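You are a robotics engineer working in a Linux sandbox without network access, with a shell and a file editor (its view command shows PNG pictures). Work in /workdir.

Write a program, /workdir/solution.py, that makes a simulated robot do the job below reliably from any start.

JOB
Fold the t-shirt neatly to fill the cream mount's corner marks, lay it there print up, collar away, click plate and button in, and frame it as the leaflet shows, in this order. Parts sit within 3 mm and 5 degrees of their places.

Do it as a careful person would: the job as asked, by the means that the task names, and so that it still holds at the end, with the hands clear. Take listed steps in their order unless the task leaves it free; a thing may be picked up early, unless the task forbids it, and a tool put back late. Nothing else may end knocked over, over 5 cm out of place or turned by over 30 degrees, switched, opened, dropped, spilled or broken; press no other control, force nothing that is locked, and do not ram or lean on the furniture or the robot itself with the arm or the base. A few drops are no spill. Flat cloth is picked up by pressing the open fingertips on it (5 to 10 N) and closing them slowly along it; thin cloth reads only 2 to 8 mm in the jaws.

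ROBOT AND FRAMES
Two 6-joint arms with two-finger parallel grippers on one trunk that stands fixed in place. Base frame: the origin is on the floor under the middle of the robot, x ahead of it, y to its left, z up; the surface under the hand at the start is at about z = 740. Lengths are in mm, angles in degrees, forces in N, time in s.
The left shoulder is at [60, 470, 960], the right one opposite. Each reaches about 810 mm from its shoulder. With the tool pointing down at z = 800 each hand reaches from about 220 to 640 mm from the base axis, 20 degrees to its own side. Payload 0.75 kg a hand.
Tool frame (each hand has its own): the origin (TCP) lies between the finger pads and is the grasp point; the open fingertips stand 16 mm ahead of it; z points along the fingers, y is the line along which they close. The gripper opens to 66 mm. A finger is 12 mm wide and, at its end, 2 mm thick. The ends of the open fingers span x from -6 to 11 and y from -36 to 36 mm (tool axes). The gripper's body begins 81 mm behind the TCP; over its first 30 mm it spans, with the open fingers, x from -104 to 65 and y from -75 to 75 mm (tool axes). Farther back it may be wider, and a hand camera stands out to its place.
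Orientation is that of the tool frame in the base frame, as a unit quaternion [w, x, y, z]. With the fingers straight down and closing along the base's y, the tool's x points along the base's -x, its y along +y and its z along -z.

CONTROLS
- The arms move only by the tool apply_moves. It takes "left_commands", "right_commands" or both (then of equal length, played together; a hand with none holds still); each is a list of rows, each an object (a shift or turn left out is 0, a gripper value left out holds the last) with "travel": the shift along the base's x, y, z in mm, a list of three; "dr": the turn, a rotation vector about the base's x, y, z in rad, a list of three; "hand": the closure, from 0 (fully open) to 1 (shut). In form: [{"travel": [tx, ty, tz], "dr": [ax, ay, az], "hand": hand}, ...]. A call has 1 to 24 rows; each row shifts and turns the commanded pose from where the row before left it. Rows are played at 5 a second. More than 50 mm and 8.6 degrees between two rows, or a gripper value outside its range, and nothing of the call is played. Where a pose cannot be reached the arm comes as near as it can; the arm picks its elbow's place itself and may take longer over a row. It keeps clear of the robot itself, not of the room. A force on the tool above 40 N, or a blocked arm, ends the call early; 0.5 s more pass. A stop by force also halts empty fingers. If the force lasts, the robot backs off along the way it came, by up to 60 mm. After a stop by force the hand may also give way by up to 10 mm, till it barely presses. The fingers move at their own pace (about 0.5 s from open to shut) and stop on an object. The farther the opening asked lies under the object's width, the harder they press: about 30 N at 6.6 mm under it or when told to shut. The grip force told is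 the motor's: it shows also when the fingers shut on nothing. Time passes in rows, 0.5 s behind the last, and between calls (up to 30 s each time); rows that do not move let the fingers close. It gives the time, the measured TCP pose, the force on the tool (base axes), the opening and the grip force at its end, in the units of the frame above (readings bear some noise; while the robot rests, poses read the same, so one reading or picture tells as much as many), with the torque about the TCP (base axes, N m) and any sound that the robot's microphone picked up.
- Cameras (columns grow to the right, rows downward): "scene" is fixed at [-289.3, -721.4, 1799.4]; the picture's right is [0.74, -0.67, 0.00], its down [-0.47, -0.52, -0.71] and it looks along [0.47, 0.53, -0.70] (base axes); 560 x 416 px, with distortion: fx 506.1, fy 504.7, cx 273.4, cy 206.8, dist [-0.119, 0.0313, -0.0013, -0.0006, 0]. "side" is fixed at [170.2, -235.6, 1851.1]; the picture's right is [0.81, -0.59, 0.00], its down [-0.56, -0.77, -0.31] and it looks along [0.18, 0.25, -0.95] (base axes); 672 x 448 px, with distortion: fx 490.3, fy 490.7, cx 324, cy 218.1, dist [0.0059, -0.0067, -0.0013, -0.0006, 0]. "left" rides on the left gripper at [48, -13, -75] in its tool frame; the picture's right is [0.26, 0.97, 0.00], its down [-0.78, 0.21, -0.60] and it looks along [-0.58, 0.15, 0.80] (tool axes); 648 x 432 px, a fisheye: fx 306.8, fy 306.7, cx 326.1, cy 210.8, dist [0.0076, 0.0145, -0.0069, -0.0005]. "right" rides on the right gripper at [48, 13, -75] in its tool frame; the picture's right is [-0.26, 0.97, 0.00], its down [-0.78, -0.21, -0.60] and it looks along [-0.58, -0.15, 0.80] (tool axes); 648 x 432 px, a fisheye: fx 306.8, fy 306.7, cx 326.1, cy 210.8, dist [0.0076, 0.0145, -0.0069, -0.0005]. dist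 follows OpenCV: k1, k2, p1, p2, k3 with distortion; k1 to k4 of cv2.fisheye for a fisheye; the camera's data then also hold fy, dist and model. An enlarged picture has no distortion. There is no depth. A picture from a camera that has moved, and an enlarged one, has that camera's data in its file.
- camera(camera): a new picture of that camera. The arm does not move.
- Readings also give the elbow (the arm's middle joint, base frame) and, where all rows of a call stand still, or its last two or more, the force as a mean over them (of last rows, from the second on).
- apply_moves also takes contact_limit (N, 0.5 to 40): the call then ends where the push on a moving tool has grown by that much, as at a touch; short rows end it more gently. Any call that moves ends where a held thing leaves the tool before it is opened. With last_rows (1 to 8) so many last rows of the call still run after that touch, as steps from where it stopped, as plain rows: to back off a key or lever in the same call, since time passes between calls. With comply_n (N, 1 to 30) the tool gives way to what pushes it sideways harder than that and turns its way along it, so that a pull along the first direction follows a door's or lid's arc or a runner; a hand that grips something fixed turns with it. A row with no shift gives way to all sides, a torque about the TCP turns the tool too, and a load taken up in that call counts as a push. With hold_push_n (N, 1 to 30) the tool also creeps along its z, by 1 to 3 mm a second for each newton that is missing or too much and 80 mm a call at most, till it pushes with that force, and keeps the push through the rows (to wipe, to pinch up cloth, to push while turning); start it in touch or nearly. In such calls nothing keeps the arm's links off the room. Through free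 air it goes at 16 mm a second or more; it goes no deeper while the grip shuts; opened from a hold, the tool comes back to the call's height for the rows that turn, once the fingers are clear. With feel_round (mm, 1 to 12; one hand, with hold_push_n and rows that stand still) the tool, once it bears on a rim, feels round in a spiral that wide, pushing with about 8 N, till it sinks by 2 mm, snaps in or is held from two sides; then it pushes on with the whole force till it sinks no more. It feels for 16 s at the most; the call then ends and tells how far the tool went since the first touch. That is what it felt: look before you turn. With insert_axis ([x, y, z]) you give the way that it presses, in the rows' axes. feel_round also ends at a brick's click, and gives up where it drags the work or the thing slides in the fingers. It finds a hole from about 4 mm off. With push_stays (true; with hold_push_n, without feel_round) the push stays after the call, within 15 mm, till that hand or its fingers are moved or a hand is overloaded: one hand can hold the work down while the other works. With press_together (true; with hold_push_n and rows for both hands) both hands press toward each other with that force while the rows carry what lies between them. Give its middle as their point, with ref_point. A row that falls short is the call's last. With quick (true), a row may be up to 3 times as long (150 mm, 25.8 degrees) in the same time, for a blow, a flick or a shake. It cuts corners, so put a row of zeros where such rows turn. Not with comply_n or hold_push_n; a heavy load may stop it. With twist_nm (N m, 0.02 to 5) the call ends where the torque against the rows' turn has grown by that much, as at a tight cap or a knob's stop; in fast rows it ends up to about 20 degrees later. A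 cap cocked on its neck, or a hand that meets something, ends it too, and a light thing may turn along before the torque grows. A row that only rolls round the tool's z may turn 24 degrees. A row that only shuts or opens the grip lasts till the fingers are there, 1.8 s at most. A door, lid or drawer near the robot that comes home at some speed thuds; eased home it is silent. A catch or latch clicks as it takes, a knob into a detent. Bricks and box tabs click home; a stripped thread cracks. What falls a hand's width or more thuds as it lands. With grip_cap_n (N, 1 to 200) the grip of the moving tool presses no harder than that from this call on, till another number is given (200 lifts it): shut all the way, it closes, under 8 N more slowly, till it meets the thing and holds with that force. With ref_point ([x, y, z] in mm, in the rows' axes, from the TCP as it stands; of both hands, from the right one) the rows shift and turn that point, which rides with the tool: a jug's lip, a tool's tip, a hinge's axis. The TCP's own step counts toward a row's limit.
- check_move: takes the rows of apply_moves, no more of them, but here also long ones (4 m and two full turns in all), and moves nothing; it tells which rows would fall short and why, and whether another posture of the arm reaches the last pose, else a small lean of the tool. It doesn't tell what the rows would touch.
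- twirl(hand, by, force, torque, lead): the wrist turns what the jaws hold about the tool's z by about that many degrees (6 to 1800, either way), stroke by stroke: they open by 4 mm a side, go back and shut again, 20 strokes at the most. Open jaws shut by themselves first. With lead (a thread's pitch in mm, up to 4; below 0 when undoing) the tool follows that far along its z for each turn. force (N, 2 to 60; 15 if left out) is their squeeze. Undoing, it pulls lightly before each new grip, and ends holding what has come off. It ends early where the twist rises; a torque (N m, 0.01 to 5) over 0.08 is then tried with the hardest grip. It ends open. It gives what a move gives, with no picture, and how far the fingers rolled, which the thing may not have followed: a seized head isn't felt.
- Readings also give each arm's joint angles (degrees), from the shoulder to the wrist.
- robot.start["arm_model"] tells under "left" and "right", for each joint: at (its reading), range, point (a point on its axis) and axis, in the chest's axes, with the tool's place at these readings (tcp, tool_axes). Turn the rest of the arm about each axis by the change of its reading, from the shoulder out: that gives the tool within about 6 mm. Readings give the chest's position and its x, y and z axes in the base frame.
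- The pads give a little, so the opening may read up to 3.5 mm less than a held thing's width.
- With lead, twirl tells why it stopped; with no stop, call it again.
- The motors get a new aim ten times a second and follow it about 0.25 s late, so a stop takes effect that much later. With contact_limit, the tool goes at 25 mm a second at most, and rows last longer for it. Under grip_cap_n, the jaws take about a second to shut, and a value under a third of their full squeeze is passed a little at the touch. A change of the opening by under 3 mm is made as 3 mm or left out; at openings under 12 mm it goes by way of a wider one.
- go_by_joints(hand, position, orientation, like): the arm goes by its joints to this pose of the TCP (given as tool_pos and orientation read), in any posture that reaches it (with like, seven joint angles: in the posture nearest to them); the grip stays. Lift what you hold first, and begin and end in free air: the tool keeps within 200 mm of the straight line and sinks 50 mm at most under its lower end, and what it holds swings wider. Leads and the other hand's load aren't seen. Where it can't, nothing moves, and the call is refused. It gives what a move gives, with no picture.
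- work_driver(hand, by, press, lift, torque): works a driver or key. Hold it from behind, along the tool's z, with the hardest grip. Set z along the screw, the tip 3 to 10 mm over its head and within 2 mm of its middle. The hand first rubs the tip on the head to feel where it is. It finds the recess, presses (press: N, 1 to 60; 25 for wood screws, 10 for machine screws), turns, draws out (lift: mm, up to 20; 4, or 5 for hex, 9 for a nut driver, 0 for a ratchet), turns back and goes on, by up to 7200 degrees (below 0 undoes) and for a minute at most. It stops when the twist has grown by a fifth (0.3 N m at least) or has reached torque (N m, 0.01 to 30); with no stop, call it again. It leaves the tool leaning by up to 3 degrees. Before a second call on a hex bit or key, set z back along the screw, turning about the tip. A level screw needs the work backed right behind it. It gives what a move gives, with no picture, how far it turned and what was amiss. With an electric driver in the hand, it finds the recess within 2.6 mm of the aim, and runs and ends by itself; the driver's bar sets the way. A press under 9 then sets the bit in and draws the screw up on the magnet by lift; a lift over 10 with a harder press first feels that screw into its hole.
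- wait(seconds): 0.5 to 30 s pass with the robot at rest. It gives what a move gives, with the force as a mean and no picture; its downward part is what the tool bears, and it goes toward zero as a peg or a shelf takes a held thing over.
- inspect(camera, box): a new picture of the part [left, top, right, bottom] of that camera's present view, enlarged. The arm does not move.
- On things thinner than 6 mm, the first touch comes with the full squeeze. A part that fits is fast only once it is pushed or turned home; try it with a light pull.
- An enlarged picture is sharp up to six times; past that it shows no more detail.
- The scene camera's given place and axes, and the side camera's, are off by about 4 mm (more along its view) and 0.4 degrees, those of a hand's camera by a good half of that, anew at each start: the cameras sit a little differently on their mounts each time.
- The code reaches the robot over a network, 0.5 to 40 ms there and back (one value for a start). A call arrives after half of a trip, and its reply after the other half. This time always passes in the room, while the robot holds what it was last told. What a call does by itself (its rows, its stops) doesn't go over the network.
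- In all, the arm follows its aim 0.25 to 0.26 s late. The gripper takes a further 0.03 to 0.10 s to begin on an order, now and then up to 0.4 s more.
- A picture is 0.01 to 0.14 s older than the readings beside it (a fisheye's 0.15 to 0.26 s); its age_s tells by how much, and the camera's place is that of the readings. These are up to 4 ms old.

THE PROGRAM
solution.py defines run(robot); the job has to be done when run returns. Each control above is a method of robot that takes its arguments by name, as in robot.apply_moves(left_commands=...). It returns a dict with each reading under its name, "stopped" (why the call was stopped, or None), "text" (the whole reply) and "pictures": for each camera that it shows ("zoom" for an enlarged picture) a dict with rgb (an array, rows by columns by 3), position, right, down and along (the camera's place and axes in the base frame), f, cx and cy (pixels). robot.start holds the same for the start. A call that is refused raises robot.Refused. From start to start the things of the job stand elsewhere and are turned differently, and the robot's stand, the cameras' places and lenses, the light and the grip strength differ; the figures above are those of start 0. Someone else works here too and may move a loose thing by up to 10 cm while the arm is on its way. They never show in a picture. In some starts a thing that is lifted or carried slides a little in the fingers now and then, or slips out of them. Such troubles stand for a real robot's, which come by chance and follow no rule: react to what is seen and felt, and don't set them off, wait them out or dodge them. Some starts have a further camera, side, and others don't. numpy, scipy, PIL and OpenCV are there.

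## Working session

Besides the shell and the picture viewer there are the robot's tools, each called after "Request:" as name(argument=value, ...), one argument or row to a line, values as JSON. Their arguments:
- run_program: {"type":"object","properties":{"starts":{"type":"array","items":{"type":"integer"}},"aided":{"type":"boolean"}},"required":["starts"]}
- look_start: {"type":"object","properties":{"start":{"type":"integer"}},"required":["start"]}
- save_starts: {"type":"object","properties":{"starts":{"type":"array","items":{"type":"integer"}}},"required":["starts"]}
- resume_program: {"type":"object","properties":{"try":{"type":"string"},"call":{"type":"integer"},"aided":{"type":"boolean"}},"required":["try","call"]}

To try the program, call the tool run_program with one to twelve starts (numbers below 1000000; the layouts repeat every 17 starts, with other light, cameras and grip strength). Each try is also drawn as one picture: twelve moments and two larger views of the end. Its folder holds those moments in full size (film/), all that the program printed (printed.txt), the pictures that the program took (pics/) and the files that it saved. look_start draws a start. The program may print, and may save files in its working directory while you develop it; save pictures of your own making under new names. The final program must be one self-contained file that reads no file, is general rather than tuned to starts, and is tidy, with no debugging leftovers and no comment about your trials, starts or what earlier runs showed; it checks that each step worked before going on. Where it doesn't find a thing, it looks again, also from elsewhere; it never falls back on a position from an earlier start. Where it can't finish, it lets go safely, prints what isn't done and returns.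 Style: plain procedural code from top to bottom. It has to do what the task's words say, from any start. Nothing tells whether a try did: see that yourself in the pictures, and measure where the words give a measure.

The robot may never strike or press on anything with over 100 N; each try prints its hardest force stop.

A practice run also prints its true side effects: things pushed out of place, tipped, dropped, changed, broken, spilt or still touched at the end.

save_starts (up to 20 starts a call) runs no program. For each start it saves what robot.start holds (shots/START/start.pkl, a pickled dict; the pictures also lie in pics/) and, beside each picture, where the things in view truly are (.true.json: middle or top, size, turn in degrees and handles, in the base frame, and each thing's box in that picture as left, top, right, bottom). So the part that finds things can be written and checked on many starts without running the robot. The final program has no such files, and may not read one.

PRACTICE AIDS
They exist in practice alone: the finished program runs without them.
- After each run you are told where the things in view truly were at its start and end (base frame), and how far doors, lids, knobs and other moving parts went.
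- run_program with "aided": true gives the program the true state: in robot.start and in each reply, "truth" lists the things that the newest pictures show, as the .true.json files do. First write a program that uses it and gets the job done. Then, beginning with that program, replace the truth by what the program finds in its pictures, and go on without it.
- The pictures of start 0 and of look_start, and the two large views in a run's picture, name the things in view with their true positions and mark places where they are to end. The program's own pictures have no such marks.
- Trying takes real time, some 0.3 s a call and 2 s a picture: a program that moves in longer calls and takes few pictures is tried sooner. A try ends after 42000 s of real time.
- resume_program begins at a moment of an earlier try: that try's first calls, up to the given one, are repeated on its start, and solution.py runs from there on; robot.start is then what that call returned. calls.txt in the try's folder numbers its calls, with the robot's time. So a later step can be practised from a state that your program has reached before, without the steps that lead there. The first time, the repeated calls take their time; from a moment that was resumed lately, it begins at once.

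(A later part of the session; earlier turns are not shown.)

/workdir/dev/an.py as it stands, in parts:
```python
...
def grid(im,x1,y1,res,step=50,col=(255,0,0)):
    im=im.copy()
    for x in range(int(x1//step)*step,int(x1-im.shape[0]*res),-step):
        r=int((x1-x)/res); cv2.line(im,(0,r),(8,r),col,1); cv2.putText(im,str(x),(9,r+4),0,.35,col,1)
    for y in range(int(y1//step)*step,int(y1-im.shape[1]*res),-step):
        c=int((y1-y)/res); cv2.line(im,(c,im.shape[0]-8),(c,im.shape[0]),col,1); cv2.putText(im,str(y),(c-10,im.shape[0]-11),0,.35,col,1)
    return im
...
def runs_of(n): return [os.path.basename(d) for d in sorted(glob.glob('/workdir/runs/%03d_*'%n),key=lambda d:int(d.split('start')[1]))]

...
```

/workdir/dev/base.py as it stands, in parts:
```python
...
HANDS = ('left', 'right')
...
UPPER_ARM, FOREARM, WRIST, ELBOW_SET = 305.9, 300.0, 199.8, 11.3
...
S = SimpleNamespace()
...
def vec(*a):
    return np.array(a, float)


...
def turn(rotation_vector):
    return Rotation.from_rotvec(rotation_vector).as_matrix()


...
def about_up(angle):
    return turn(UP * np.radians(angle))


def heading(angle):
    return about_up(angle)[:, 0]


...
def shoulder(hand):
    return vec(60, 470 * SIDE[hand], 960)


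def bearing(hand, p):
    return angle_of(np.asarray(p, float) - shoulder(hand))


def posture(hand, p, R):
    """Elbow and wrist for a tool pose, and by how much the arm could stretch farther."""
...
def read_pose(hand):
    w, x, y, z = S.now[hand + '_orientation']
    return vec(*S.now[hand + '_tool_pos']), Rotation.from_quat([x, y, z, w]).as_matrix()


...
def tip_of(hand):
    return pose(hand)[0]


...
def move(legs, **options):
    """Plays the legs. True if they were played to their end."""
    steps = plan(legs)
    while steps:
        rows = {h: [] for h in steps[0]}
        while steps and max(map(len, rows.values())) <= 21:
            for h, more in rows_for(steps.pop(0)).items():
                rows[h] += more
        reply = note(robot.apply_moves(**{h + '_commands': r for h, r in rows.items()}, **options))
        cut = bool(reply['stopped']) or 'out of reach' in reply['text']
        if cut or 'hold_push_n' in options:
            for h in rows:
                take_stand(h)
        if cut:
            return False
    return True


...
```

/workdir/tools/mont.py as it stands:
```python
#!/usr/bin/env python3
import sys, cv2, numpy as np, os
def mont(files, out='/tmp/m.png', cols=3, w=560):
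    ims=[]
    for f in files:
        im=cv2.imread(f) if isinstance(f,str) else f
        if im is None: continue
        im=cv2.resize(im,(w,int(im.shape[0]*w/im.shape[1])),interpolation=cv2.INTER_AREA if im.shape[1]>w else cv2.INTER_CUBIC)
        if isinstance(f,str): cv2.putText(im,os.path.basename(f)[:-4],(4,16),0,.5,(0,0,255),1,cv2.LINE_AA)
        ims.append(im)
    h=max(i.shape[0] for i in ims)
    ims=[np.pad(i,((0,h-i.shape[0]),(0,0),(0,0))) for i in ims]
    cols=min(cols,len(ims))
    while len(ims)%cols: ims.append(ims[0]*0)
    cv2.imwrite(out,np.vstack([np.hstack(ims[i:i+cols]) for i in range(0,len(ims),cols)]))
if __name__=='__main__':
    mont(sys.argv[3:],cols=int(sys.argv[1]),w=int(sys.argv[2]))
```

Request:
run_program(
  starts=[221,222,224,226,227,231,234,225,229,235],
  aided=true,
)

```text
start 221: the program ran to its end; ended at 150 s after 132 calls; force stops 0; side effects: none; picture: runs/031_start221/film.png
truly, at the start (base frame, mm): yellow baby t-shirt middle [451.0, 34.0, 763.0], its own corners (two of the hem, then the upper outer ends) [[493.0, -27.0, 775.0], [345.0, 8.0, 742.0], [461.0, 130.0, 741.0], [516.0, -16.0, 767.0]], the middle of its top edge [504.0, -27.0, 742.0], 25% lying open; open box frame middle [418.0, 362.0, 764.0], turned -8.0 degrees; keepsake plate middle [308.0, -364.0, 749.0], turned -121.0 degrees; keepsake button middle [310.0, -100.0, 748.0], turned 101.0 degrees; peg holder middle [233.0, -253.0, 744.0], turned -90.0 degrees
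truly, at the end (base frame, mm): yellow baby t-shirt middle [451.0, 34.0, 763.0], its own corners (two of the hem, then the upper outer ends) [[493.0, -27.0, 775.0], [345.0, 8.0, 742.0], [461.0, 130.0, 741.0], [516.0, -16.0, 767.0]], the middle of its top edge [504.0, -27.0, 742.0], 25% lying open; open box frame middle [418.0, 362.0, 764.0], turned -8.0 degrees; keepsake plate middle [291.0, -248.0, 750.0], turned -90.0 degrees; keepsake button middle [529.0, -248.0, 752.0], turned 70.0 degrees; leaflet middle [734.0, 12.0, 873.0], turned -86.0 degrees

start 222: the program ran to its end; ended at 158 s after 117 calls; force stops 0; side effects: none; picture: runs/031_start222/film.png
truly, at the start (base frame, mm): yellow baby t-shirt middle [513.0, 73.0, 763.0], its own corners (two of the hem, then the upper outer ends) [[569.0, 24.0, 775.0], [417.0, 22.0, 742.0], [499.0, 168.0, 741.0], [588.0, 41.0, 767.0]], the middle of its top edge [579.0, 28.0, 742.0], 25% lying open; open box frame middle [546.0, 376.0, 764.0], turned -80.0 degrees; keepsake plate middle [593.0, -114.0, 748.0], turned -100.0 degrees; keepsake button middle [363.0, -365.0, 748.0], turned 170.0 degrees; peg holder middle [333.0, -253.0, 744.0], turned -90.0 degrees
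truly, at the end (base frame, mm): yellow baby t-shirt middle [513.0, 73.0, 763.0], its own corners (two of the hem, then the upper outer ends) [[569.0, 24.0, 775.0], [417.0, 22.0, 742.0], [499.0, 168.0, 741.0], [588.0, 41.0, 767.0]], the middle of its top edge [579.0, 28.0, 742.0], 25% lying open; open box frame middle [505.0, 458.0, 764.0], turned -91.0 degrees; keepsake plate middle [406.0, -253.0, 756.0], turned -92.0 degrees; keepsake button middle [630.0, -244.0, 758.0], turned 172.0 degrees

start 224: the program ran to its end; ended at 159 s after 128 calls; force stops 0; side effects: none; picture: runs/031_start224/film.png
truly, at the start (base frame, mm): yellow baby t-shirt middle [463.0, 123.0, 763.0], its own corners (two of the hem, then the upper outer ends) [[519.0, 74.0, 775.0], [367.0, 72.0, 742.0], [449.0, 218.0, 741.0], [538.0, 91.0, 767.0]], the middle of its top edge [529.0, 78.0, 742.0], 25% lying open; open box frame middle [541.0, 405.0, 764.0], turned -4.0 degrees; keepsake plate middle [396.0, -79.0, 749.0], turned 90.0 degrees; keepsake button middle [275.0, -337.0, 748.0], turned -88.0 degrees; peg holder middle [283.0, -203.0, 744.0], turned -90.0 degrees
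truly, at the end (base frame, mm): yellow baby t-shirt middle [463.0, 123.0, 763.0], its own corners (two of the hem, then the upper outer ends) [[519.0, 74.0, 775.0], [367.0, 72.0, 742.0], [449.0, 218.0, 741.0], [538.0, 91.0, 767.0]], the middle of its top edge [529.0, 78.0, 742.0], 25% lying open; open box frame middle [541.0, 405.0, 764.0], turned -4.0 degrees; keepsake plate middle [448.0, -374.0, 747.0], turned 90.0 degrees; keepsake button middle [583.0, -197.0, 757.0], turned -88.0 degrees

start 226: the program ran to its end; ended at 90 s after 70 calls; force stops 1, the hardest at 48 N; side effects: none; picture: runs/031_start226/film.png
truly, at the start (base frame, mm): yellow baby t-shirt middle [470.0, -33.0, 763.0], its own corners (two of the hem, then the upper outer ends) [[535.0, -68.0, 774.0], [391.0, -110.0, 752.0], [435.0, 62.0, 741.0], [553.0, -45.0, 767.0]], the middle of its top edge [545.0, -64.0, 742.0], 26% lying open; open box frame middle [450.0, 294.0, 764.0], turned 5.0 degrees; keepsake plate middle [409.0, -146.0, 747.0], turned -103.0 degrees; keepsake button middle [318.0, -327.0, 748.0], turned 86.0 degrees; peg holder middle [283.0, -303.0, 744.0], turned -90.0 degrees; leaflet middle [706.0, 1.0, 873.0], turned -92.0 degrees
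truly, at the end (base frame, mm): yellow baby t-shirt middle [470.0, -33.0, 763.0], its own corners (two of the hem, then the upper outer ends) [[535.0, -68.0, 774.0], [391.0, -110.0, 752.0], [435.0, 62.0, 741.0], [553.0, -45.0, 767.0]], the middle of its top edge [545.0, -64.0, 742.0], 26% lying open; open box frame middle [440.0, 396.0, 764.0], turned -84.0 degrees; keepsake plate middle [409.0, -146.0, 747.0], turned -103.0 degrees; keepsake button middle [587.0, -296.0, 757.0], turned 83.0 degrees

start 227: the program ran to its end; ended at 114 s after 97 calls; force stops 0; side effects: none; picture: runs/031_start227/film.png
truly, at the start (base frame, mm): yellow baby t-shirt middle [481.0, -27.0, 763.0], its own corners (two of the hem, then the upper outer ends) [[542.0, -68.0, 775.0], [392.0, -89.0, 742.0], [454.0, 67.0, 741.0], [559.0, -48.0, 767.0]], the middle of its top edge [552.0, -63.0, 742.0], 25% lying open; open box frame middle [407.0, 307.0, 764.0], turned 6.0 degrees; keepsake plate middle [336.0, -92.0, 748.0], turned -62.0 degrees; keepsake button middle [340.0, -168.0, 748.0], turned 50.0 degrees; peg holder middle [283.0, -303.0, 744.0], turned -90.0 degrees; leaflet middle [706.0, -6.0, 873.0], turned -88.0 degrees
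truly, at the end (base frame, mm): yellow baby t-shirt middle [481.0, -27.0, 763.0], its own corners (two of the hem, then the upper outer ends) [[542.0, -68.0, 775.0], [392.0, -89.0, 742.0], [454.0, 67.0, 741.0], [559.0, -48.0, 767.0]], the middle of its top edge [552.0, -63.0, 742.0], 25% lying open; open box frame middle [407.0, 307.0, 764.0], turned 6.0 degrees; keepsake plate middle [446.0, -475.0, 750.0], turned -89.0 degrees; keepsake button middle [584.0, -297.0, 758.0], turned 21.0 degrees

start 231: the program ran to its end; ended at 161 s after 126 calls; force stops 0; side effects: none; picture: runs/031_start231/film.png
truly, at the start (base frame, mm): yellow baby t-shirt middle [513.0, 73.0, 763.0], its own corners (two of the hem, then the upper outer ends) [[569.0, 24.0, 775.0], [417.0, 22.0, 742.0], [499.0, 168.0, 741.0], [588.0, 41.0, 767.0]], the middle of its top edge [579.0, 28.0, 742.0], 25% lying open; open box frame middle [546.0, 341.0, 764.0], turned -75.0 degrees; keepsake plate middle [371.0, -115.0, 748.0], turned 132.0 degrees; keepsake button middle [515.0, -99.0, 748.0], turned 111.0 degrees; peg holder middle [333.0, -253.0, 744.0], turned -90.0 degrees
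truly, at the end (base frame, mm): yellow baby t-shirt middle [513.0, 73.0, 763.0], its own corners (two of the hem, then the upper outer ends) [[569.0, 24.0, 775.0], [417.0, 22.0, 742.0], [499.0, 168.0, 741.0], [588.0, 41.0, 767.0]], the middle of its top edge [579.0, 28.0, 742.0], 25% lying open; open box frame middle [546.0, 341.0, 764.0], turned -75.0 degrees; keepsake plate middle [503.0, -423.0, 747.0], turned 91.0 degrees; keepsake button middle [639.0, -243.0, 757.0], turned 93.0 degrees

start 234: the program ran to its end; ended at 174 s after 132 calls; force stops 0; side effects: none; picture: runs/031_start234/film.png
truly, at the start (base frame, mm): yellow baby t-shirt middle [463.0, 23.0, 763.0], its own corners (two of the hem, then the upper outer ends) [[519.0, -26.0, 775.0], [367.0, -28.0, 742.0], [449.0, 118.0, 741.0], [538.0, -9.0, 767.0]], the middle of its top edge [529.0, -22.0, 742.0], 25% lying open; open box frame middle [461.0, 260.0, 764.0], turned -87.0 degrees; keepsake plate middle [362.0, -185.0, 748.0], turned -11.0 degrees; keepsake button middle [306.0, -74.0, 748.0], turned -168.0 degrees; peg holder middle [283.0, -303.0, 744.0], turned -90.0 degrees
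truly, at the end (base frame, mm): yellow baby t-shirt middle [463.0, 23.0, 763.0], its own corners (two of the hem, then the upper outer ends) [[519.0, -26.0, 775.0], [367.0, -28.0, 742.0], [449.0, 118.0, 741.0], [538.0, -9.0, 767.0]], the middle of its top edge [529.0, -22.0, 742.0], 25% lying open; open box frame middle [461.0, 260.0, 764.0], turned -87.0 degrees; keepsake plate middle [486.0, -470.0, 747.0], turned -90.0 degrees; keepsake button middle [579.0, -298.0, 752.0], turned 147.0 degrees

start 225: the program ran to its end; ended at 79 s after 72 calls; force stops 0; side effects: none; picture: runs/031_start225/film.png
truly, at the start (base frame, mm): yellow baby t-shirt middle [513.0, -127.0, 763.0], its own corners (two of the hem, then the upper outer ends) [[569.0, -176.0, 775.0], [417.0, -178.0, 742.0], [499.0, -32.0, 741.0], [588.0, -159.0, 767.0]], the middle of its top edge [579.0, -172.0, 742.0], 25% lying open; open box frame middle [529.0, 120.0, 764.0], turned 92.0 degrees; keepsake plate middle [473.0, -260.0, 748.0], turned -100.0 degrees; keepsake button middle [317.0, -188.0, 748.0], turned -140.0 degrees; peg holder middle [333.0, -453.0, 744.0], turned -90.0 degrees
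truly, at the end (base frame, mm): yellow baby t-shirt middle [509.0, -332.0, 758.0], its own corners (two of the hem, then the upper outer ends) [[568.0, -389.0, 751.0], [420.0, -290.0, 765.0], [509.0, -174.0, 742.0], [619.0, -361.0, 762.0]], the middle of its top edge [591.0, -315.0, 746.0], 38% lying open; open box frame middle [509.0, -449.0, 776.0], turned 90.0 degrees; keepsake plate middle [462.0, -319.0, 749.0], turned -103.0 degrees; keepsake button middle [317.0, -188.0, 748.0], turned -140.0 degrees; peg holder middle [333.0, -453.0, 744.0], turned -90.0 degrees

start 229: the program ran to its end; ended at 67 s after 59 calls; force stops 0; side effects: none; picture: runs/031_start229/film.png
truly, at the start (base frame, mm): yellow baby t-shirt middle [471.0, -216.0, 763.0], its own corners (two of the hem, then the upper outer ends) [[535.0, -253.0, 774.0], [386.0, -289.0, 745.0], [438.0, -122.0, 741.0], [553.0, -231.0, 767.0]], the middle of its top edge [545.0, -250.0, 742.0], 26% lying open; open box frame middle [428.0, 134.0, 764.0], turned 101.0 degrees; keepsake plate middle [401.0, -323.0, 748.0], turned 39.0 degrees; keepsake button middle [318.0, -117.0, 748.0], turned 48.0 degrees; peg holder middle [283.0, -503.0, 744.0], turned -90.0 degrees; leaflet middle [739.0, -115.0, 873.0], turned -96.0 degrees
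truly, at the end (base frame, mm): yellow baby t-shirt middle [482.0, -306.0, 759.0], its own corners (two of the hem, then the upper outer ends) [[571.0, -326.0, 764.0], [420.0, -371.0, 753.0], [411.0, -206.0, 747.0], [567.0, -249.0, 754.0]], the middle of its top edge [564.0, -281.0, 742.0], 27% lying open; open box frame middle [465.0, -496.0, 770.0], turned 90.0 degrees; keepsake plate middle [416.0, -363.0, 748.0], turned 17.0 degrees; keepsake button middle [318.0, -117.0, 748.0], turned 48.0 degrees; peg holder middle [283.0, -503.0, 744.0], turned -90.0 degrees

start 235: the program ran to its end; ended at 65 s after 61 calls; force stops 0; side effects: none; picture: runs/031_start235/film.png
truly, at the start (base frame, mm): yellow baby t-shirt middle [555.0, -116.0, 763.0], its own corners (two of the hem, then the upper outer ends) [[609.0, -166.0, 775.0], [458.0, -164.0, 742.0], [543.0, -19.0, 741.0], [629.0, -149.0, 767.0]], the middle of its top edge [620.0, -163.0, 742.0], 25% lying open; open box frame middle [553.0, 200.0, 764.0], turned -2.0 degrees; keepsake plate middle [393.0, -148.0, 748.0], turned 61.0 degrees; keepsake button middle [359.0, -270.0, 748.0], turned 39.0 degrees; peg holder middle [383.0, -403.0, 744.0], turned -90.0 degrees
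truly, at the end (base frame, mm): yellow baby t-shirt middle [555.0, -116.0, 763.0], its own corners (two of the hem, then the upper outer ends) [[609.0, -166.0, 775.0], [458.0, -164.0, 742.0], [543.0, -19.0, 741.0], [629.0, -149.0, 767.0]], the middle of its top edge [620.0, -163.0, 742.0], 25% lying open; open box frame middle [553.0, 200.0, 764.0], turned -2.0 degrees; keepsake plate middle [393.0, -148.0, 748.0], turned 61.0 degrees; keepsake button middle [359.0, -270.0, 748.0], turned 39.0 degrees
```

```bash
cd /workdir; for s in 221 222 224 226 234; do echo == $s; grep -E "^(part|held|holes|over|touch|pushed|STUCK|UNREA|frame|air|end|down|seen)|feel_round|STOP|sound|click" runs/031_start$s/log.txt | sed -E "s/apply_moves//; s/_commands//g; s/'//g; s/array//g; s/ +/ /g; s/real [^ ]*//; s/\{right: 3, hold.*-1\]\}//" | cut -c1-260; done; sed -n '/feel_round/,$p' runs/031_start221/log.txt | tail -n 22 | cut -c1-120
```

```text
== 221
part plate [ 308.9 -362.5 754.3] [ 1.4 -6.9] -120.8 0.356022
held plate [-0. -1. -7.4] [-0.5 -0.2 -8.2] [ 1.5 0.6 -0.1] 0.1
part button [309.5 -98.6 753.7] [-0. -0.] -0.0 None
held button [-0.2 -0.1 -6.8] [-0.1 0.2 -7.4] [ 0. -0. -0.] 0.21
holes [[-1.1 0.2]]
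over [-0.9 0.5 19.4] [ 0. -0. 0.]
touch [-0.1 0.8 15.3]
#68   t=88.5 | r [530.8, -245.0, 749.7] F[-1, 1, 10] g22.2 [the right tool went since the first touch: [0.2, 0.1, 0.0]]
pushed [2. 0.8 8. ]
part plate [ 389.2 -422.9 752.7] [ 3.9 -3. ] -89.7 0.35252476
held plate [ 1.6 2.8 -2.6] [ 1.7 0. -3.9] [ 0.8 0.7 -0.4] 0.08
holes None
over [-1.2 0.3 19.2] [0. 0.1 0.1]
touch [ 0.4 1.5 15.3]
#97   t=118.7 | r [291.3, -243.8, 749.4] F[2, 2, 2] g19.1 [the right tool went since the first touch: [0.1, 0.1, -8.9], heard: snap, stopped in row 3 (right hand): it sank and bears again, or is held from two sides; the commanded pose is now the measured one] 
pushed [0.3 1.1 4.3]
STUCK the frame could not be gripped
== 222
part plate [ 599.2 -112.2 752.9] [ 0.9 -2.2] -99.6 0.32595468
part button [ 367.4 -363.6 753.2] [-0. -0.] -0.0 None
held button [-3.8 -2.3 -5.7] [-4. -1.3 -6.7] [ 0. -0. -0.] 0.35
holes [[ 0.6 -1.8]]
over [-1.6 1.6 17. ] [0.2 0. 0. ]
touch [ 1.2 2.9 16.8]
#67   t=90.2 | r [632.1, -245.4, 756.6] F[-12, -6, 14] g22.2 [the right tool went since the first touch: [-0.4, 0.3, -0.3]]
pushed [ 2. 3.4 15. ]
part plate [ 486.9 -426.7 750.6] [-36.7 -0.5] -91.2 0.22147489
holes None
over [ 2.8 -4.3 18.3] [-0.3 -0.5 -0.1]
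touch [ 3. -5.8 18.4]
#96   t=133.3 | r [403.9, -252.9, 764.3] F[-15, -4, 10] g8.6 [the right tool went since the first touch: [0.5, 0.6, -0.3]]
pushed [ 3.4 -5.6 18.5]
frame [548.2 377.5 789.5] [-0.2 0.9 0.2] 9.881314724994514 9.873109065764325
air (([-0.7, -1.9, -1. ]), ([ 0.2, -1.6]))
end [ -4.9 705.7 38.9] -0.7073214065739404
== 224
part plate [394.4 -77.7 753.9] [1. 0.4] 90.5 0.3533885
held plate [ 2. 1.8 -5.5] [ 2.6 0.2 -6.7] [-0.4 0. -0.2] 0.07
part button [ 274. -336.5 752.4] [-0. 0.] 0.0 None
UNREACHABLE right 0 [ 269. -333.3 748.1] [ 32.7 10.6 149.8 3.1 10.2 -2. 225.4]
UNREACHABLE right 0 [ 269. -333.3 740.6] [ 32.7 12.7 149.8 3.8 8.2 -2.8 217.4]
held button [-1.1 -1.3 -7.5] [ -0.8 0.8 -11. ] [ 0. 0. -0.] 0.24
holes [[-0.3 -1.3]]
over [ 0.7 -0.6 20.4] [ 0.1 -0.3 -0.1]
touch [ 6.2 1.7 23.8]
#66   t=86.6 | r [587.7, -194.2, 752.9] F[-7, -3, 12] g22.0 [the right tool went since the first touch: [0.3, 1.0, -0.1]]
pushed [ 8.7 3.5 14.8]
part plate [ 439.5 -372.4 754.2] [ 2. -2.1] 90.1 0.362449
part plate [ 439.4 -372.7 754.2] [ 2. -2.9] 90.3 0.35369152
part plate [ 439.6 -372.7 754.4] [ 2.4 -2.5] 90.0 0.34974772
part plate [ 439.3 -372.4 754.1] [ 2.8 -2.5] 90.2 0.34040976
STUCK the plate could not be picked up
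== 226
part button [ 320.3 -330.2 745.3] [0. 0.] -0.0 None
#33 {right: 3}  t=36.7 | r [320.9, -330.2, 749.9] F[2, 1, 2] g39.8 [stopped in row 3 (right hand): the force on the tool passed its limit at 48 N (the readings are from after the stop); the commanded pose is now the measured one] STOP stopped in row 3 (right h
held button [2.1 0.7 4.4] [ 3.1 0.2 -5. ] [ 0. -0. -0.] 0.29
holes [[-0.3 -1.4]]
over [ 1.6 -0.5 21.6] [ 0.1 -0.4 -0.3]
touch [ 5.2 0.5 22.8]
#49   t=67.4 | r [591.3, -301.1, 756.5] F[-9, -5, 14] g22.0 [the right tool went since the first touch: [0.5, 0.3, -0.3]]
pushed [ 8.8 1.6 11.7]
frame [451.3 290.3 784.9] [-1.4 -0.9 1.3] -85.32713322088675 -84.90782927962574
UNREACHABLE left 16 [444. 490.1 846.3] [ 2.9 15.2 109.7 0.3 54.6 174.7 205.9]
air (([-9. , -2.2, -0.9]), ([ 5.3, -3.3]))
UNREACHABLE left 0 [442.6 492.2 821. ] [ 3.3 18.6 110.2 0. 51.9 177.6 193.5]
UNREACHABLE left 0 [425. 498.3 840.8] [ 4.2 14. 112.9 0.6 54.4 -175.7 212. ]
end [-15.8 696. 34.6] 5.935645656863129
== 234
part plate [ 360.9 -183.7 752.5] [-3.9 0.1] -11.2 0.32035512
held plate [ 1.5 -2.5 -5.2] [ 2. -0.5 -7.5] [-2.9 2.4 -0.9] 0.08
part button [303.8 -73. 755.7] [-0. -0.] -0.0 None
held button [ 0.6 1.1 -4.2] [ 0.4 -0.2 -3.8] [ 0. -0. -0.] 0.15
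holes [[-1.2 -0.2]]
over [-0.4 0.8 18.7] [-0.1 -0.1 0.1]
touch [ 1.6 1. 17.1]
#66   t=88.2 | r [580.6, -294.0, 758.3] F[-10, -4, 10] g21.6 [the right tool went since the first touch: [-0.1, 0.0, -1.0]]
pushed [ 3.6 1.7 12.9]
part plate [ 435.4 -469.4 753.6] [ 5. -1.9] -89.7 0.36807132
part plate [ 453.3 -469.7 751.6] [36.1 -0.2] -89.6 0.32200736
part plate [ 465.6 -469. 751.3] [36.4 -0.6] -89.9 0.32642865
part plate [ 473.5 -468.9 751.4] [36. -0.1] -89.2 0.3256241
STUCK the plate could not be picked up
#112 apply_moves {'left_commands': 1} real 1.7/417 t=133.4 | l [515.1, 342.2, 814.6] F[-10, 3, 1] g49.9
#113 apply_moves {'left_commands': 1} real 1.5/419 t=134.1 | l [518.8, 342.4, 817.1] F[-10, 2, 0] g49.9
#114 apply_moves {'left_commands': 7} real 7.0/426 t=136.7 | l [523.5, 340.6, 784.8] F[4, -1, 2] g0.0
#115 apply_moves {'left_commands': 3} real 4.1/430 t=138.6 | l [512.9, 347.4, 858.5] F[-1, -2, -5] g49.9
#116 camera {'camera': 'side'} real 1.2/431
#117 inspect {'camera': 'side', 'box': [352, 0, 627, 259]} real 2.2/434
#118 apply_moves {'left_commands': 1} real 2.3/437 t=140.1 | l [512.7, 348.0, 859.3] F[0, -1, -5] g49.9
#119 apply_moves {'left_commands': 1} real 2.3/439 t=140.8 | l [518.4, 346.2, 854.1] F[2, -2, 3] g49.9
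#120 camera {'camera': 'side'} real 1.0/440
#121 inspect {'camera': 'side', 'box': [352, 0, 627, 259]} real 1.9/442
#122 apply_moves {'left_commands': 1} real 1.9/444 t=142.2 | l [517.7, 345.7, 819.9] F[2, -1, 3] g49.9
#123 apply_moves {'left_commands': 1} real 1.5/446 t=142.9 | l [516.8, 347.3, 814.1] F[-7, 3, 1] g49.9
#124 apply_moves {'left_commands': 1} real 1.5/447 t=143.6 | l [518.2, 342.4, 815.2] F[-9, 3, 0] g49.9
#125 apply_moves {'left_commands': 7} real 4.9/452 t=146.1 | l [522.6, 341.3, 784.7] F[-1, 0, 3] g0.0
#126 apply_moves {'left_commands': 3} real 3.8/456 t=147.4 | l [511.8, 346.8, 858.1] F[-2, 0, -4] g49.4
#127 camera {'camera': 'side'} real 1.0/457
#128 inspect {'camera': 'side', 'box': [352, 0, 627, 259]} real 2.0/460
#129 apply_moves {'left_commands': 1} real 2.4/463 t=148.8 | l [511.6, 346.9, 858.6] F[-1, -1, -4] g49.4
#130 apply_moves {'left_commands': 1} real 1.5/464 t=149.5 | l [517.0, 347.6, 850.9] F[-2, 0, 3] g49.4
#131 camera {'camera': 'side'} real 1.3/465
#132 inspect {'camera': 'side', 'box': [351, 0, 626, 260]} real 2.1/468
STUCK the frame could not be gripped
```

```bash
cd /workdir; tools/l 31 224 | sed -n '/^#22/,/^#48/p;/^pushed/,/^#88/p' | cut -c1-110 | grep -v "camera\|inspect" ; tools/l 31 222 | sed -n '/^holes/,/^pushed/p' | head -14| cut -c1-130; tools/v 31 plate,button,holes 6 290 221,222,224
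```

```text
#22 {right: 16} real 8.6/86 t=31.4 | r [393.7, -88.9, 812.5] F[-8, -10, 0] g39.9
#23 {right: 1} real 1.3/87 t=32.1 | r [394.3, -88.0, 812.6] F[-9, -11, 1] g39.9
part plate [394.4 -77.7 753.9] [1. 0.4] 90.5 0.3533885
#26 {right: 2} real 2.4/92 t=33.2 | r [396.9, -84.7, 763.0] F[2, 1, 3] g36.9
#27 {right: 1} real 1.9/94 t=33.9 | r [391.4, -81.1, 757.0] F[-9, -11, 3] g36.9
#28 {right: 1} real 1.6/96 t=34.6 | r [394.4, -77.6, 760.4] F[-6, -8, 2] g36.9
#29 {right: 3} real 2.4/98 t=35.8 | r [395.8, -75.9, 748.5] F[-5, -8, 4] g36.9
#30 {right: 1} real 2.5/101 t=36.7 | r [396.2, -75.6, 748.5] F[-5, -7, 4] g18.6
#31 {right: 3} real 4.1/105 t=37.8 | r [391.4, -77.8, 763.0] F[1, 1, -6] g18.6
held plate [ 2. 1.8 -5.5] [ 2.6 0.2 -6.7] [-0.4 0. -0.2] 0.07
#34 {right: 2} real 3.0/111 t=38.9 | r [391.1, -77.7, 814.5] F[-2, 0, -6] g18.6
#35 {right: 7} real 6.4/117 t=40.9 | r [439.8, -370.9, 829.4] F[10, 3, -4] g18.6
#36 {right: 2} real 2.8/120 t=41.8 | r [443.5, -370.8, 762.8] F[2, 0, 3] g18.6
#37 {right: 1} real 2.2/122 t=42.5 | r [440.8, -371.1, 759.7] F[2, -1, 3] g18.6
#38 {right: 1} real 3.0/125 t=43.2 | r [434.9, -370.2, 757.3] F[6, 0, 0] g18.6
#39 {right: 1} real 2.1/127 t=43.9 | r [434.5, -370.6, 756.7] F[2, -1, -3] g18.6
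#40 {right: 11} real 7.3/135 t=46.7 | r [435.1, -371.3, 840.1] F[-1, 1, -6] g36.1
#41 {right: 16} real 8.7/143 t=50.4 | r [172.0, -639.6, 1038.1] F[-2, 6, -6] g36.1
#44 {right: 9} real 5.5/151 t=52.8 | r [272.1, -342.7, 818.2] F[-4, -5, 1] g39.1
#45 {right: 1} real 1.8/152 t=53.5 | r [272.9, -341.9, 818.1] F[-4, -5, 2] g39.1
part button [ 274. -336.5 752.4] [-0. 0.] 0.0 None
#48 {right: 2} real 3.7/159 t=54.6 | r [279.0, -339.7, 765.3] F[2, 0, 3] g39.1
pushed [ 8.7 3.5 14.8]
#67 {right: 4} real 4.2/272 t=88.2 | r [575.1, -198.3, 767.9] F[-1, 0, -6] g34.2
#68 {right: 15} real 8.3/280 t=91.7 | r [167.7, -638.6, 1027.5] F[-1, 6, -5] g34.2
#71 {right: 15} real 7.4/289 t=95.3 | r [430.5, -380.8, 803.8] F[-9, -2, 2] g40.3
#72 {right: 1} real 1.6/291 t=96.0 | r [431.4, -380.6, 803.6] F[-8, -2, 2] g40.3
part plate [ 439.5 -372.4 754.2] [ 2. -2.1] 90.1 0.362449
#75 {right: 2} real 2.1/296 t=97.2 | r [438.4, -378.8, 752.7] F[1, -1, 3] g37.2
#76 {right: 1} real 1.9/298 t=98.0 | r [432.0, -375.2, 752.2] F[-2, -2, -3] g37.2
#77 {right: 1} real 1.5/299 t=98.7 | r [437.4, -372.1, 760.0] F[0, 0, -6] g37.2
#78 {right: 1} real 1.5/301 t=99.4 | r [440.0, -371.3, 762.6] F[-2, 0, -6] g37.2
#79 {right: 3} real 2.3/303 t=100.5 | r [445.1, -369.7, 757.3] F[-4, -1, 4] g37.2
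#80 {right: 1} real 2.0/305 t=101.5 | r [445.3, -370.1, 757.2] F[-7, -2, 2] g0.0
#81 {right: 3} real 2.6/308 t=102.6 | r [440.2, -371.2, 776.5] F[-1, -1, -7] g0.0
#82 {right: 5} real 4.1/312 t=104.3 | r [438.2, -369.9, 837.8] F[0, -1, -6] g45.2
#83 {right: 18} real 8.9/321 t=108.4 | r [168.4, -637.2, 1028.0] F[-3, 6, -5] g45.2
#86 {right: 15} real 7.8/330 t=112.1 | r [429.6, -376.0, 801.3] F[-8, -3, 2] g39.5
#87 {right: 1} real 1.5/332 t=112.8 | r [431.1, -375.7, 801.2] F[-9, -4, 1] g39.5
holes [[ 0.6 -1.8]]
#60 {right: 2} real 3.3/203 t=67.5 | r [627.7, -253.5, 754.9] F[16, 6, 1] g22.3
#61 {right: 1} real 2.5/205 t=68.2 | r [626.4, -252.9, 754.9] F[-2, -1, 0] g22.3
#62 {right: 1} real 2.8/208 t=69.1 | r [628.0, -250.3, 760.5] F[-12, -6, -1] g22.3
#63 {right: 1} real 2.4/210 t=69.8 | r [629.5, -248.3, 761.1] F[-3, -2, -2] g22.3
#64 {right: 1} real 2.3/213 t=70.6 | r [630.5, -246.5, 761.5] F[10, 4, -2] g22.2
#65 {right: 1} real 2.6/215 t=71.3 | r [628.1, -247.3, 758.7] F[20, 8, -4] g22.2
over [-1.6 1.6 17. ] [0.2 0. 0. ]
#66 {right: 4, hold_push_n: 4} real 4.4/220 t=72.7 | r [631.0, -246.0, 758.5] F[-21, -9, 2] g22.2
touch [ 1.2 2.9 16.8]
#67 {right: 3, hold_push_n: 25, feel_round: 3, insert_axis: [0, 0, -1]} real 62.6/282 t=90.2 | r [632.1, -245.4, 756.6] F[-12, -6,
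pushed [ 2. 3.4 15. ]
holes None
#89 {right: 3} real 4.2/350 t=111.5 | r [387.7, -225.2, 764.4] F[6, 10, 12] g8.7
```

View /tmp/m.png

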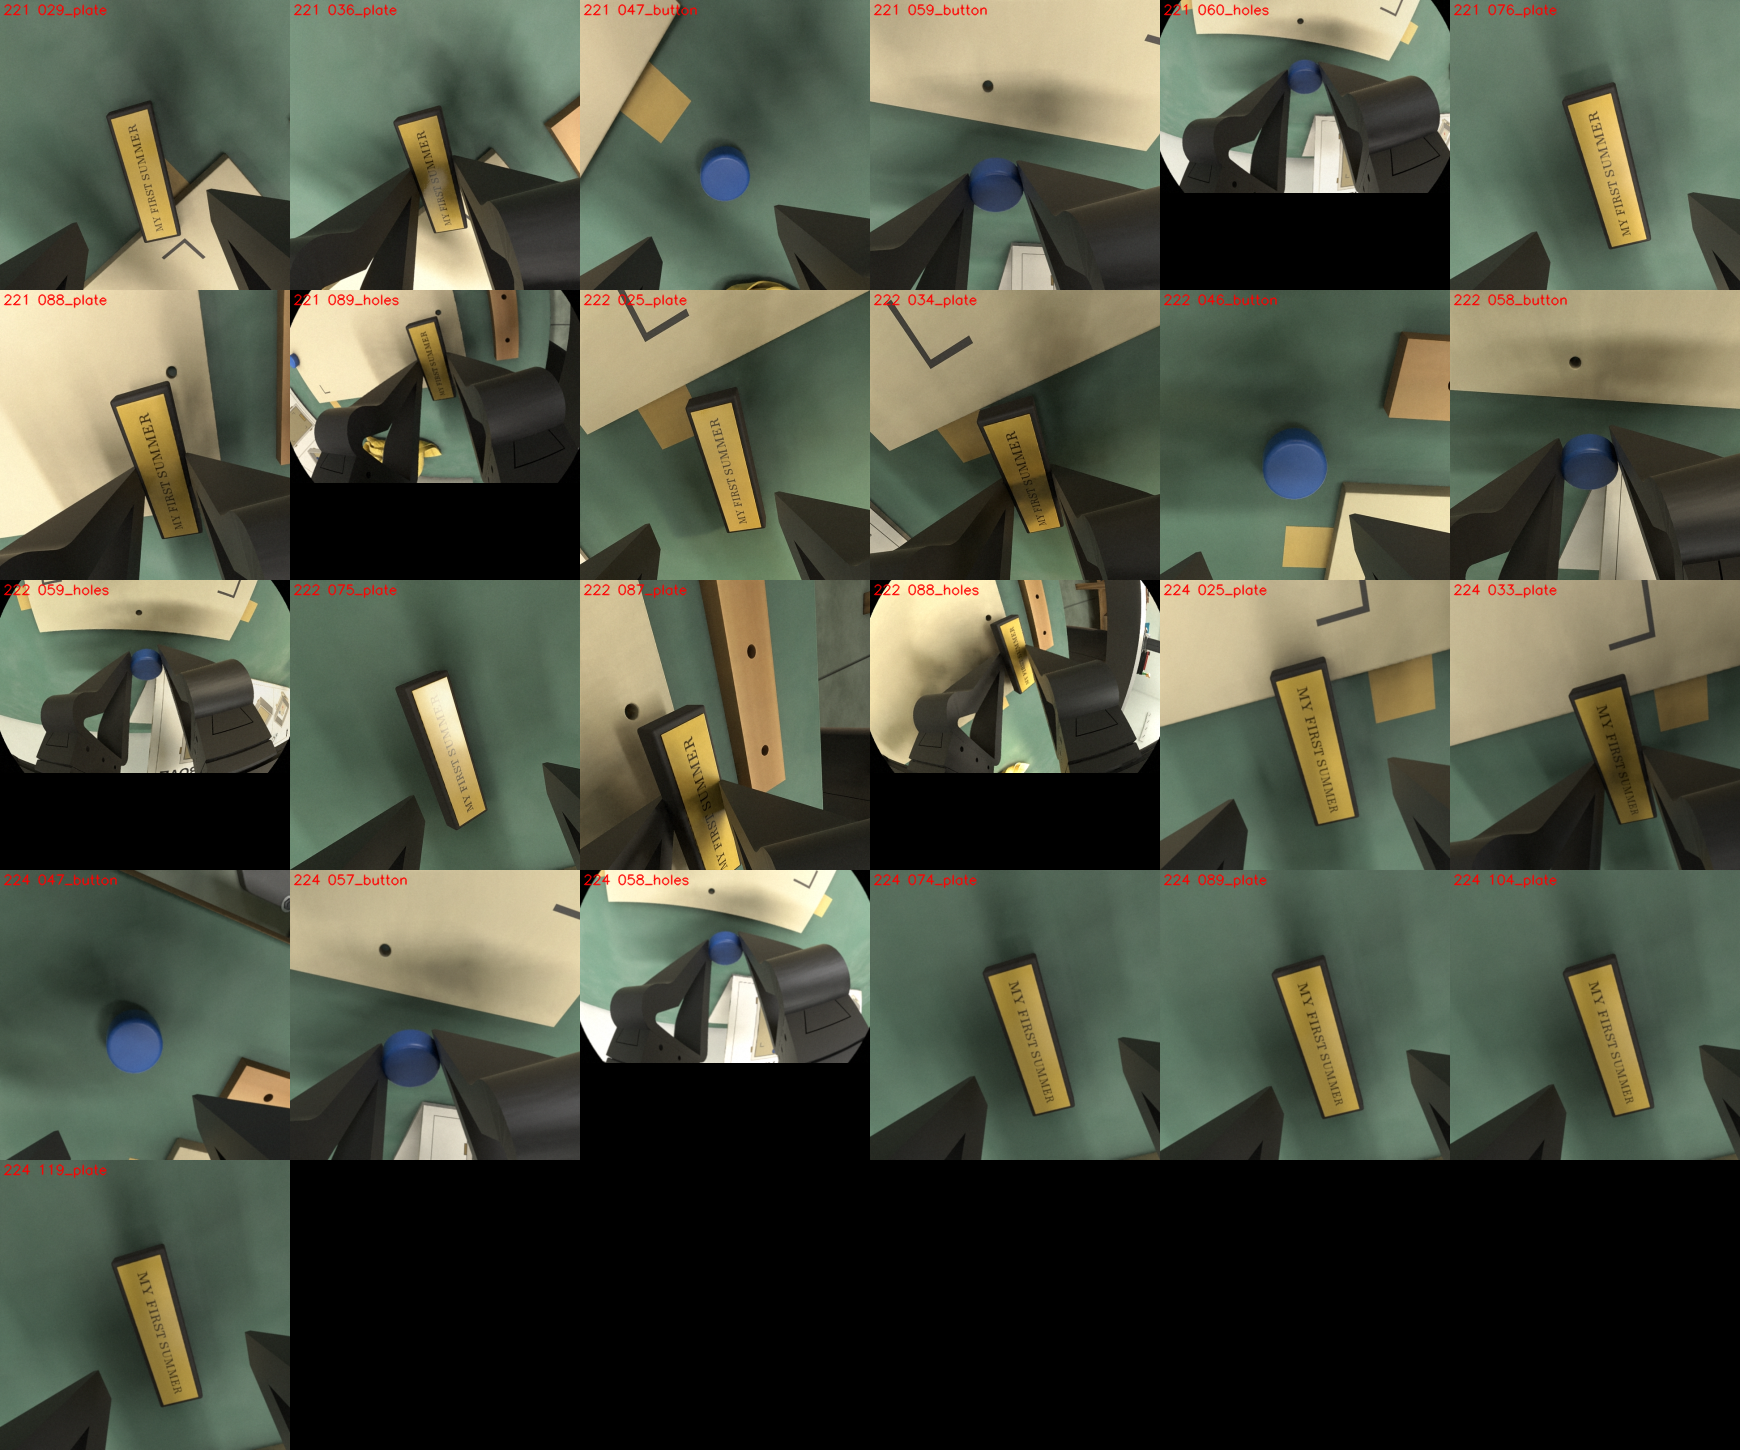

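```bash
cd /workdir; cat >> dev/an.py <<'E'
def angles(hand, p, R):
    e, w, spare = posture(hand, p, R); az = bearing(hand, w); o = heading(az)
    up = np.degrees(np.arctan2((e - shoulder(hand)) @ o, (e - shoulder(hand))[2])); fore = np.arctan2((w - e) @ o, (w - e)[2])
    roll, pitch, spin = Rotation.from_matrix((about_up(az) @ turn([0, fore, 0])).T @ R).as_euler('ZYZ', degrees=True)
    return vec(az, up - ELBOW_SET, np.degrees(fore) - up + ELBOW_SET, roll, pitch, spin)
E
cat > /tmp/t.py <<'E'
exec(open('/workdir/dev/an.py').read())
import re, matplotlib; matplotlib.use('Agg'); import matplotlib.pyplot as plt
fig,ax=plt.subplots(3,6,figsize=(18,9))
rows=[]
for k,run in enumerate(runs_of(31)):
    prev={}
    for line in open(f'runs/{run}/log.txt'):
        m=re.match(r'#(\d+) apply_moves (\{.*?\})',line)
        if not m: continue
        n=int(m[1]); 
        try: st=pickle.load(open(f'runs/{run}/state/{n}.pkl','rb'))
        except: continue
        vars(S).update(st)
        for h in HANDS:
            if h+'_commands' not in m[2]: continue
            q=angles(h,*read_pose(h)); qc=angles(h,*S.sent[h]); jr=vec(*S.now[h+'_joint angles'])
            if h in prev and 'hold_push' not in line and 'STOP' not in line and tip_of(h)[2]>752 and q[4]>15: rows.append((k,h=='right',*(q-prev[h]),*(qc-q),*q))
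            prev[h]=q
    if k==0: print(q,jr)
A=np.array(rows); np.save('/tmp/fr.npy',A)
for j in range(6):
    d=A[:,2+j]; x=np.sign(d)*np.log10(1+abs(d)*10)
    for r,sel in enumerate((A[:,1]==1,A[:,1]==0)):
        ax[r,j].scatter(x[sel],A[sel,8+j],c=A[sel,0],s=6,cmap='tab10'); ax[r,j].set_ylim(-2.5,2.5); ax[r,j].grid(); ax[r,j].set_title('j%d %s'%(j+1,'RL'[r]))
    sel=(A[:,1]==1)&(abs(d)>0.15); ax[2,j].scatter(A[sel,14+j],A[sel,8+j],c=np.sign(d[sel]),s=6,cmap='bwr'); ax[2,j].set_ylim(-2.5,2.5)
plt.tight_layout(); plt.savefig('/tmp/m.png',dpi=85)
E
python3 /tmp/t.py
```

```text
Traceback (most recent call last):
  File "/tmp/t.py", line 2, in <module>
    import re, matplotlib; matplotlib.use('Agg'); import matplotlib.pyplot as plt
    ^^^^^^^^^^^^^^^^^^^^^
ModuleNotFoundError: No module named 'matplotlib'
```

View /tmp/m.png

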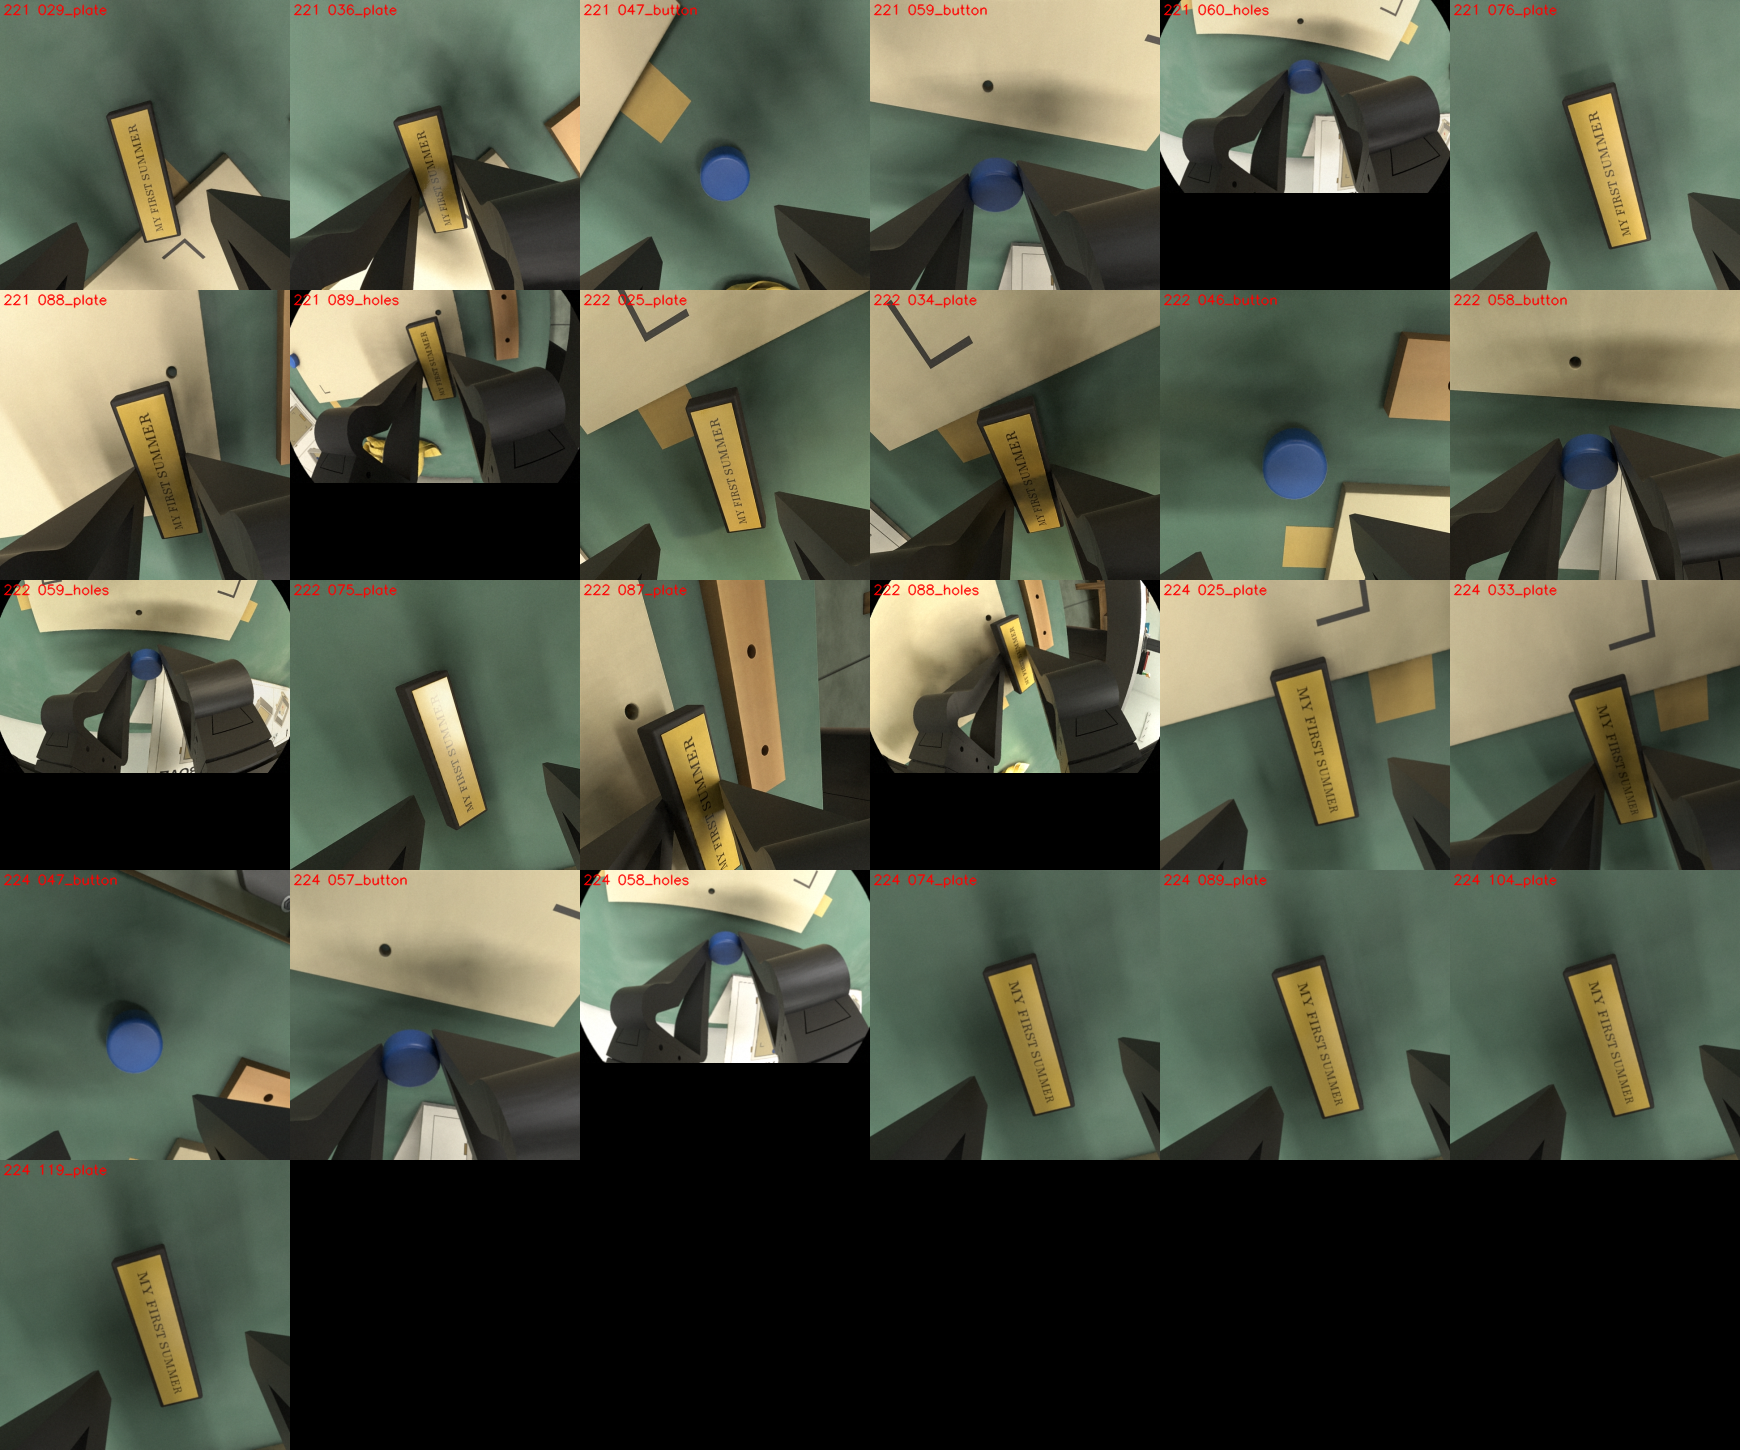

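```bash
cd /workdir; cat >> dev/an.py <<'E'
COL=[(200,0,0),(0,0,220),(0,150,0),(200,0,200),(0,160,200),(200,160,0),(0,0,0),(120,120,120),(90,0,120),(0,90,255),(120,60,0),(0,200,120)]
def scatter(x,y,c,xr=None,yr=None,title='',w=260,h=220):
    xr=xr or (min(x),max(x)+1e-9); yr=yr or (min(y),max(y)+1e-9); im=np.full((h,w,3),255,np.uint8)
    X=lambda v:int(5+(v-xr[0])/(xr[1]-xr[0])*(w-10)); Y=lambda v:int(h-5-(v-yr[0])/(yr[1]-yr[0])*(h-10))
    for v in np.arange(np.ceil(yr[0]),yr[1]+.01,max(1,round((yr[1]-yr[0])/6))): cv2.line(im,(0,Y(v)),(w,Y(v)),(220,220,220)); cv2.putText(im,'%g'%v,(0,Y(v)),0,.3,(0,0,0))
    cv2.line(im,(X(0),0),(X(0),h),(220,220,220))
    for a,b,k in zip(x,y,c): cv2.circle(im,(X(a),Y(b)),1,COL[int(k)%12],-1)
    cv2.putText(im,'%s x %.0f..%.0f'%(title,*xr),(25,12),0,.4,(0,0,0)); cv2.rectangle(im,(0,0),(w-1,h-1),(0,0,0)); return im
E
python3 - <<'E'
s=open('/tmp/t.py').read()
s=s.replace("import re, matplotlib; matplotlib.use('Agg'); import matplotlib.pyplot as plt\nfig,ax=plt.subplots(3,6,figsize=(18,9))","import re")
s=s[:s.index('for j in range(6)')]+'''ims=[]
for r in range(3):
  for j in range(6):
    d=A[:,2+j]; x=np.sign(d)*np.log10(1+abs(d)*10)
    if r<2: sel=A[:,1]==1-r; ims.append(scatter(x[sel],A[sel,8+j],A[sel,0],(-3,3),(-2,2),'j%d %s'%(j+1,'RL'[r])))
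    else: sel=(A[:,1]==1)&(abs(d)>0.15); ims.append(scatter(A[sel,14+j],A[sel,8+j],d[sel]>0,None,(-2,2)))
mont(ims,cols=6,w=260,out='/tmp/m1.png')
'''
open('/tmp/t.py','w').write(s)
E
python3 /tmp/t.py
```

```text
[-12.7  29.7  83.7  -5.3  67.6  83.1] [ 12.7  29.8   0.   83.6   5.2  67.7 -83. ]
```

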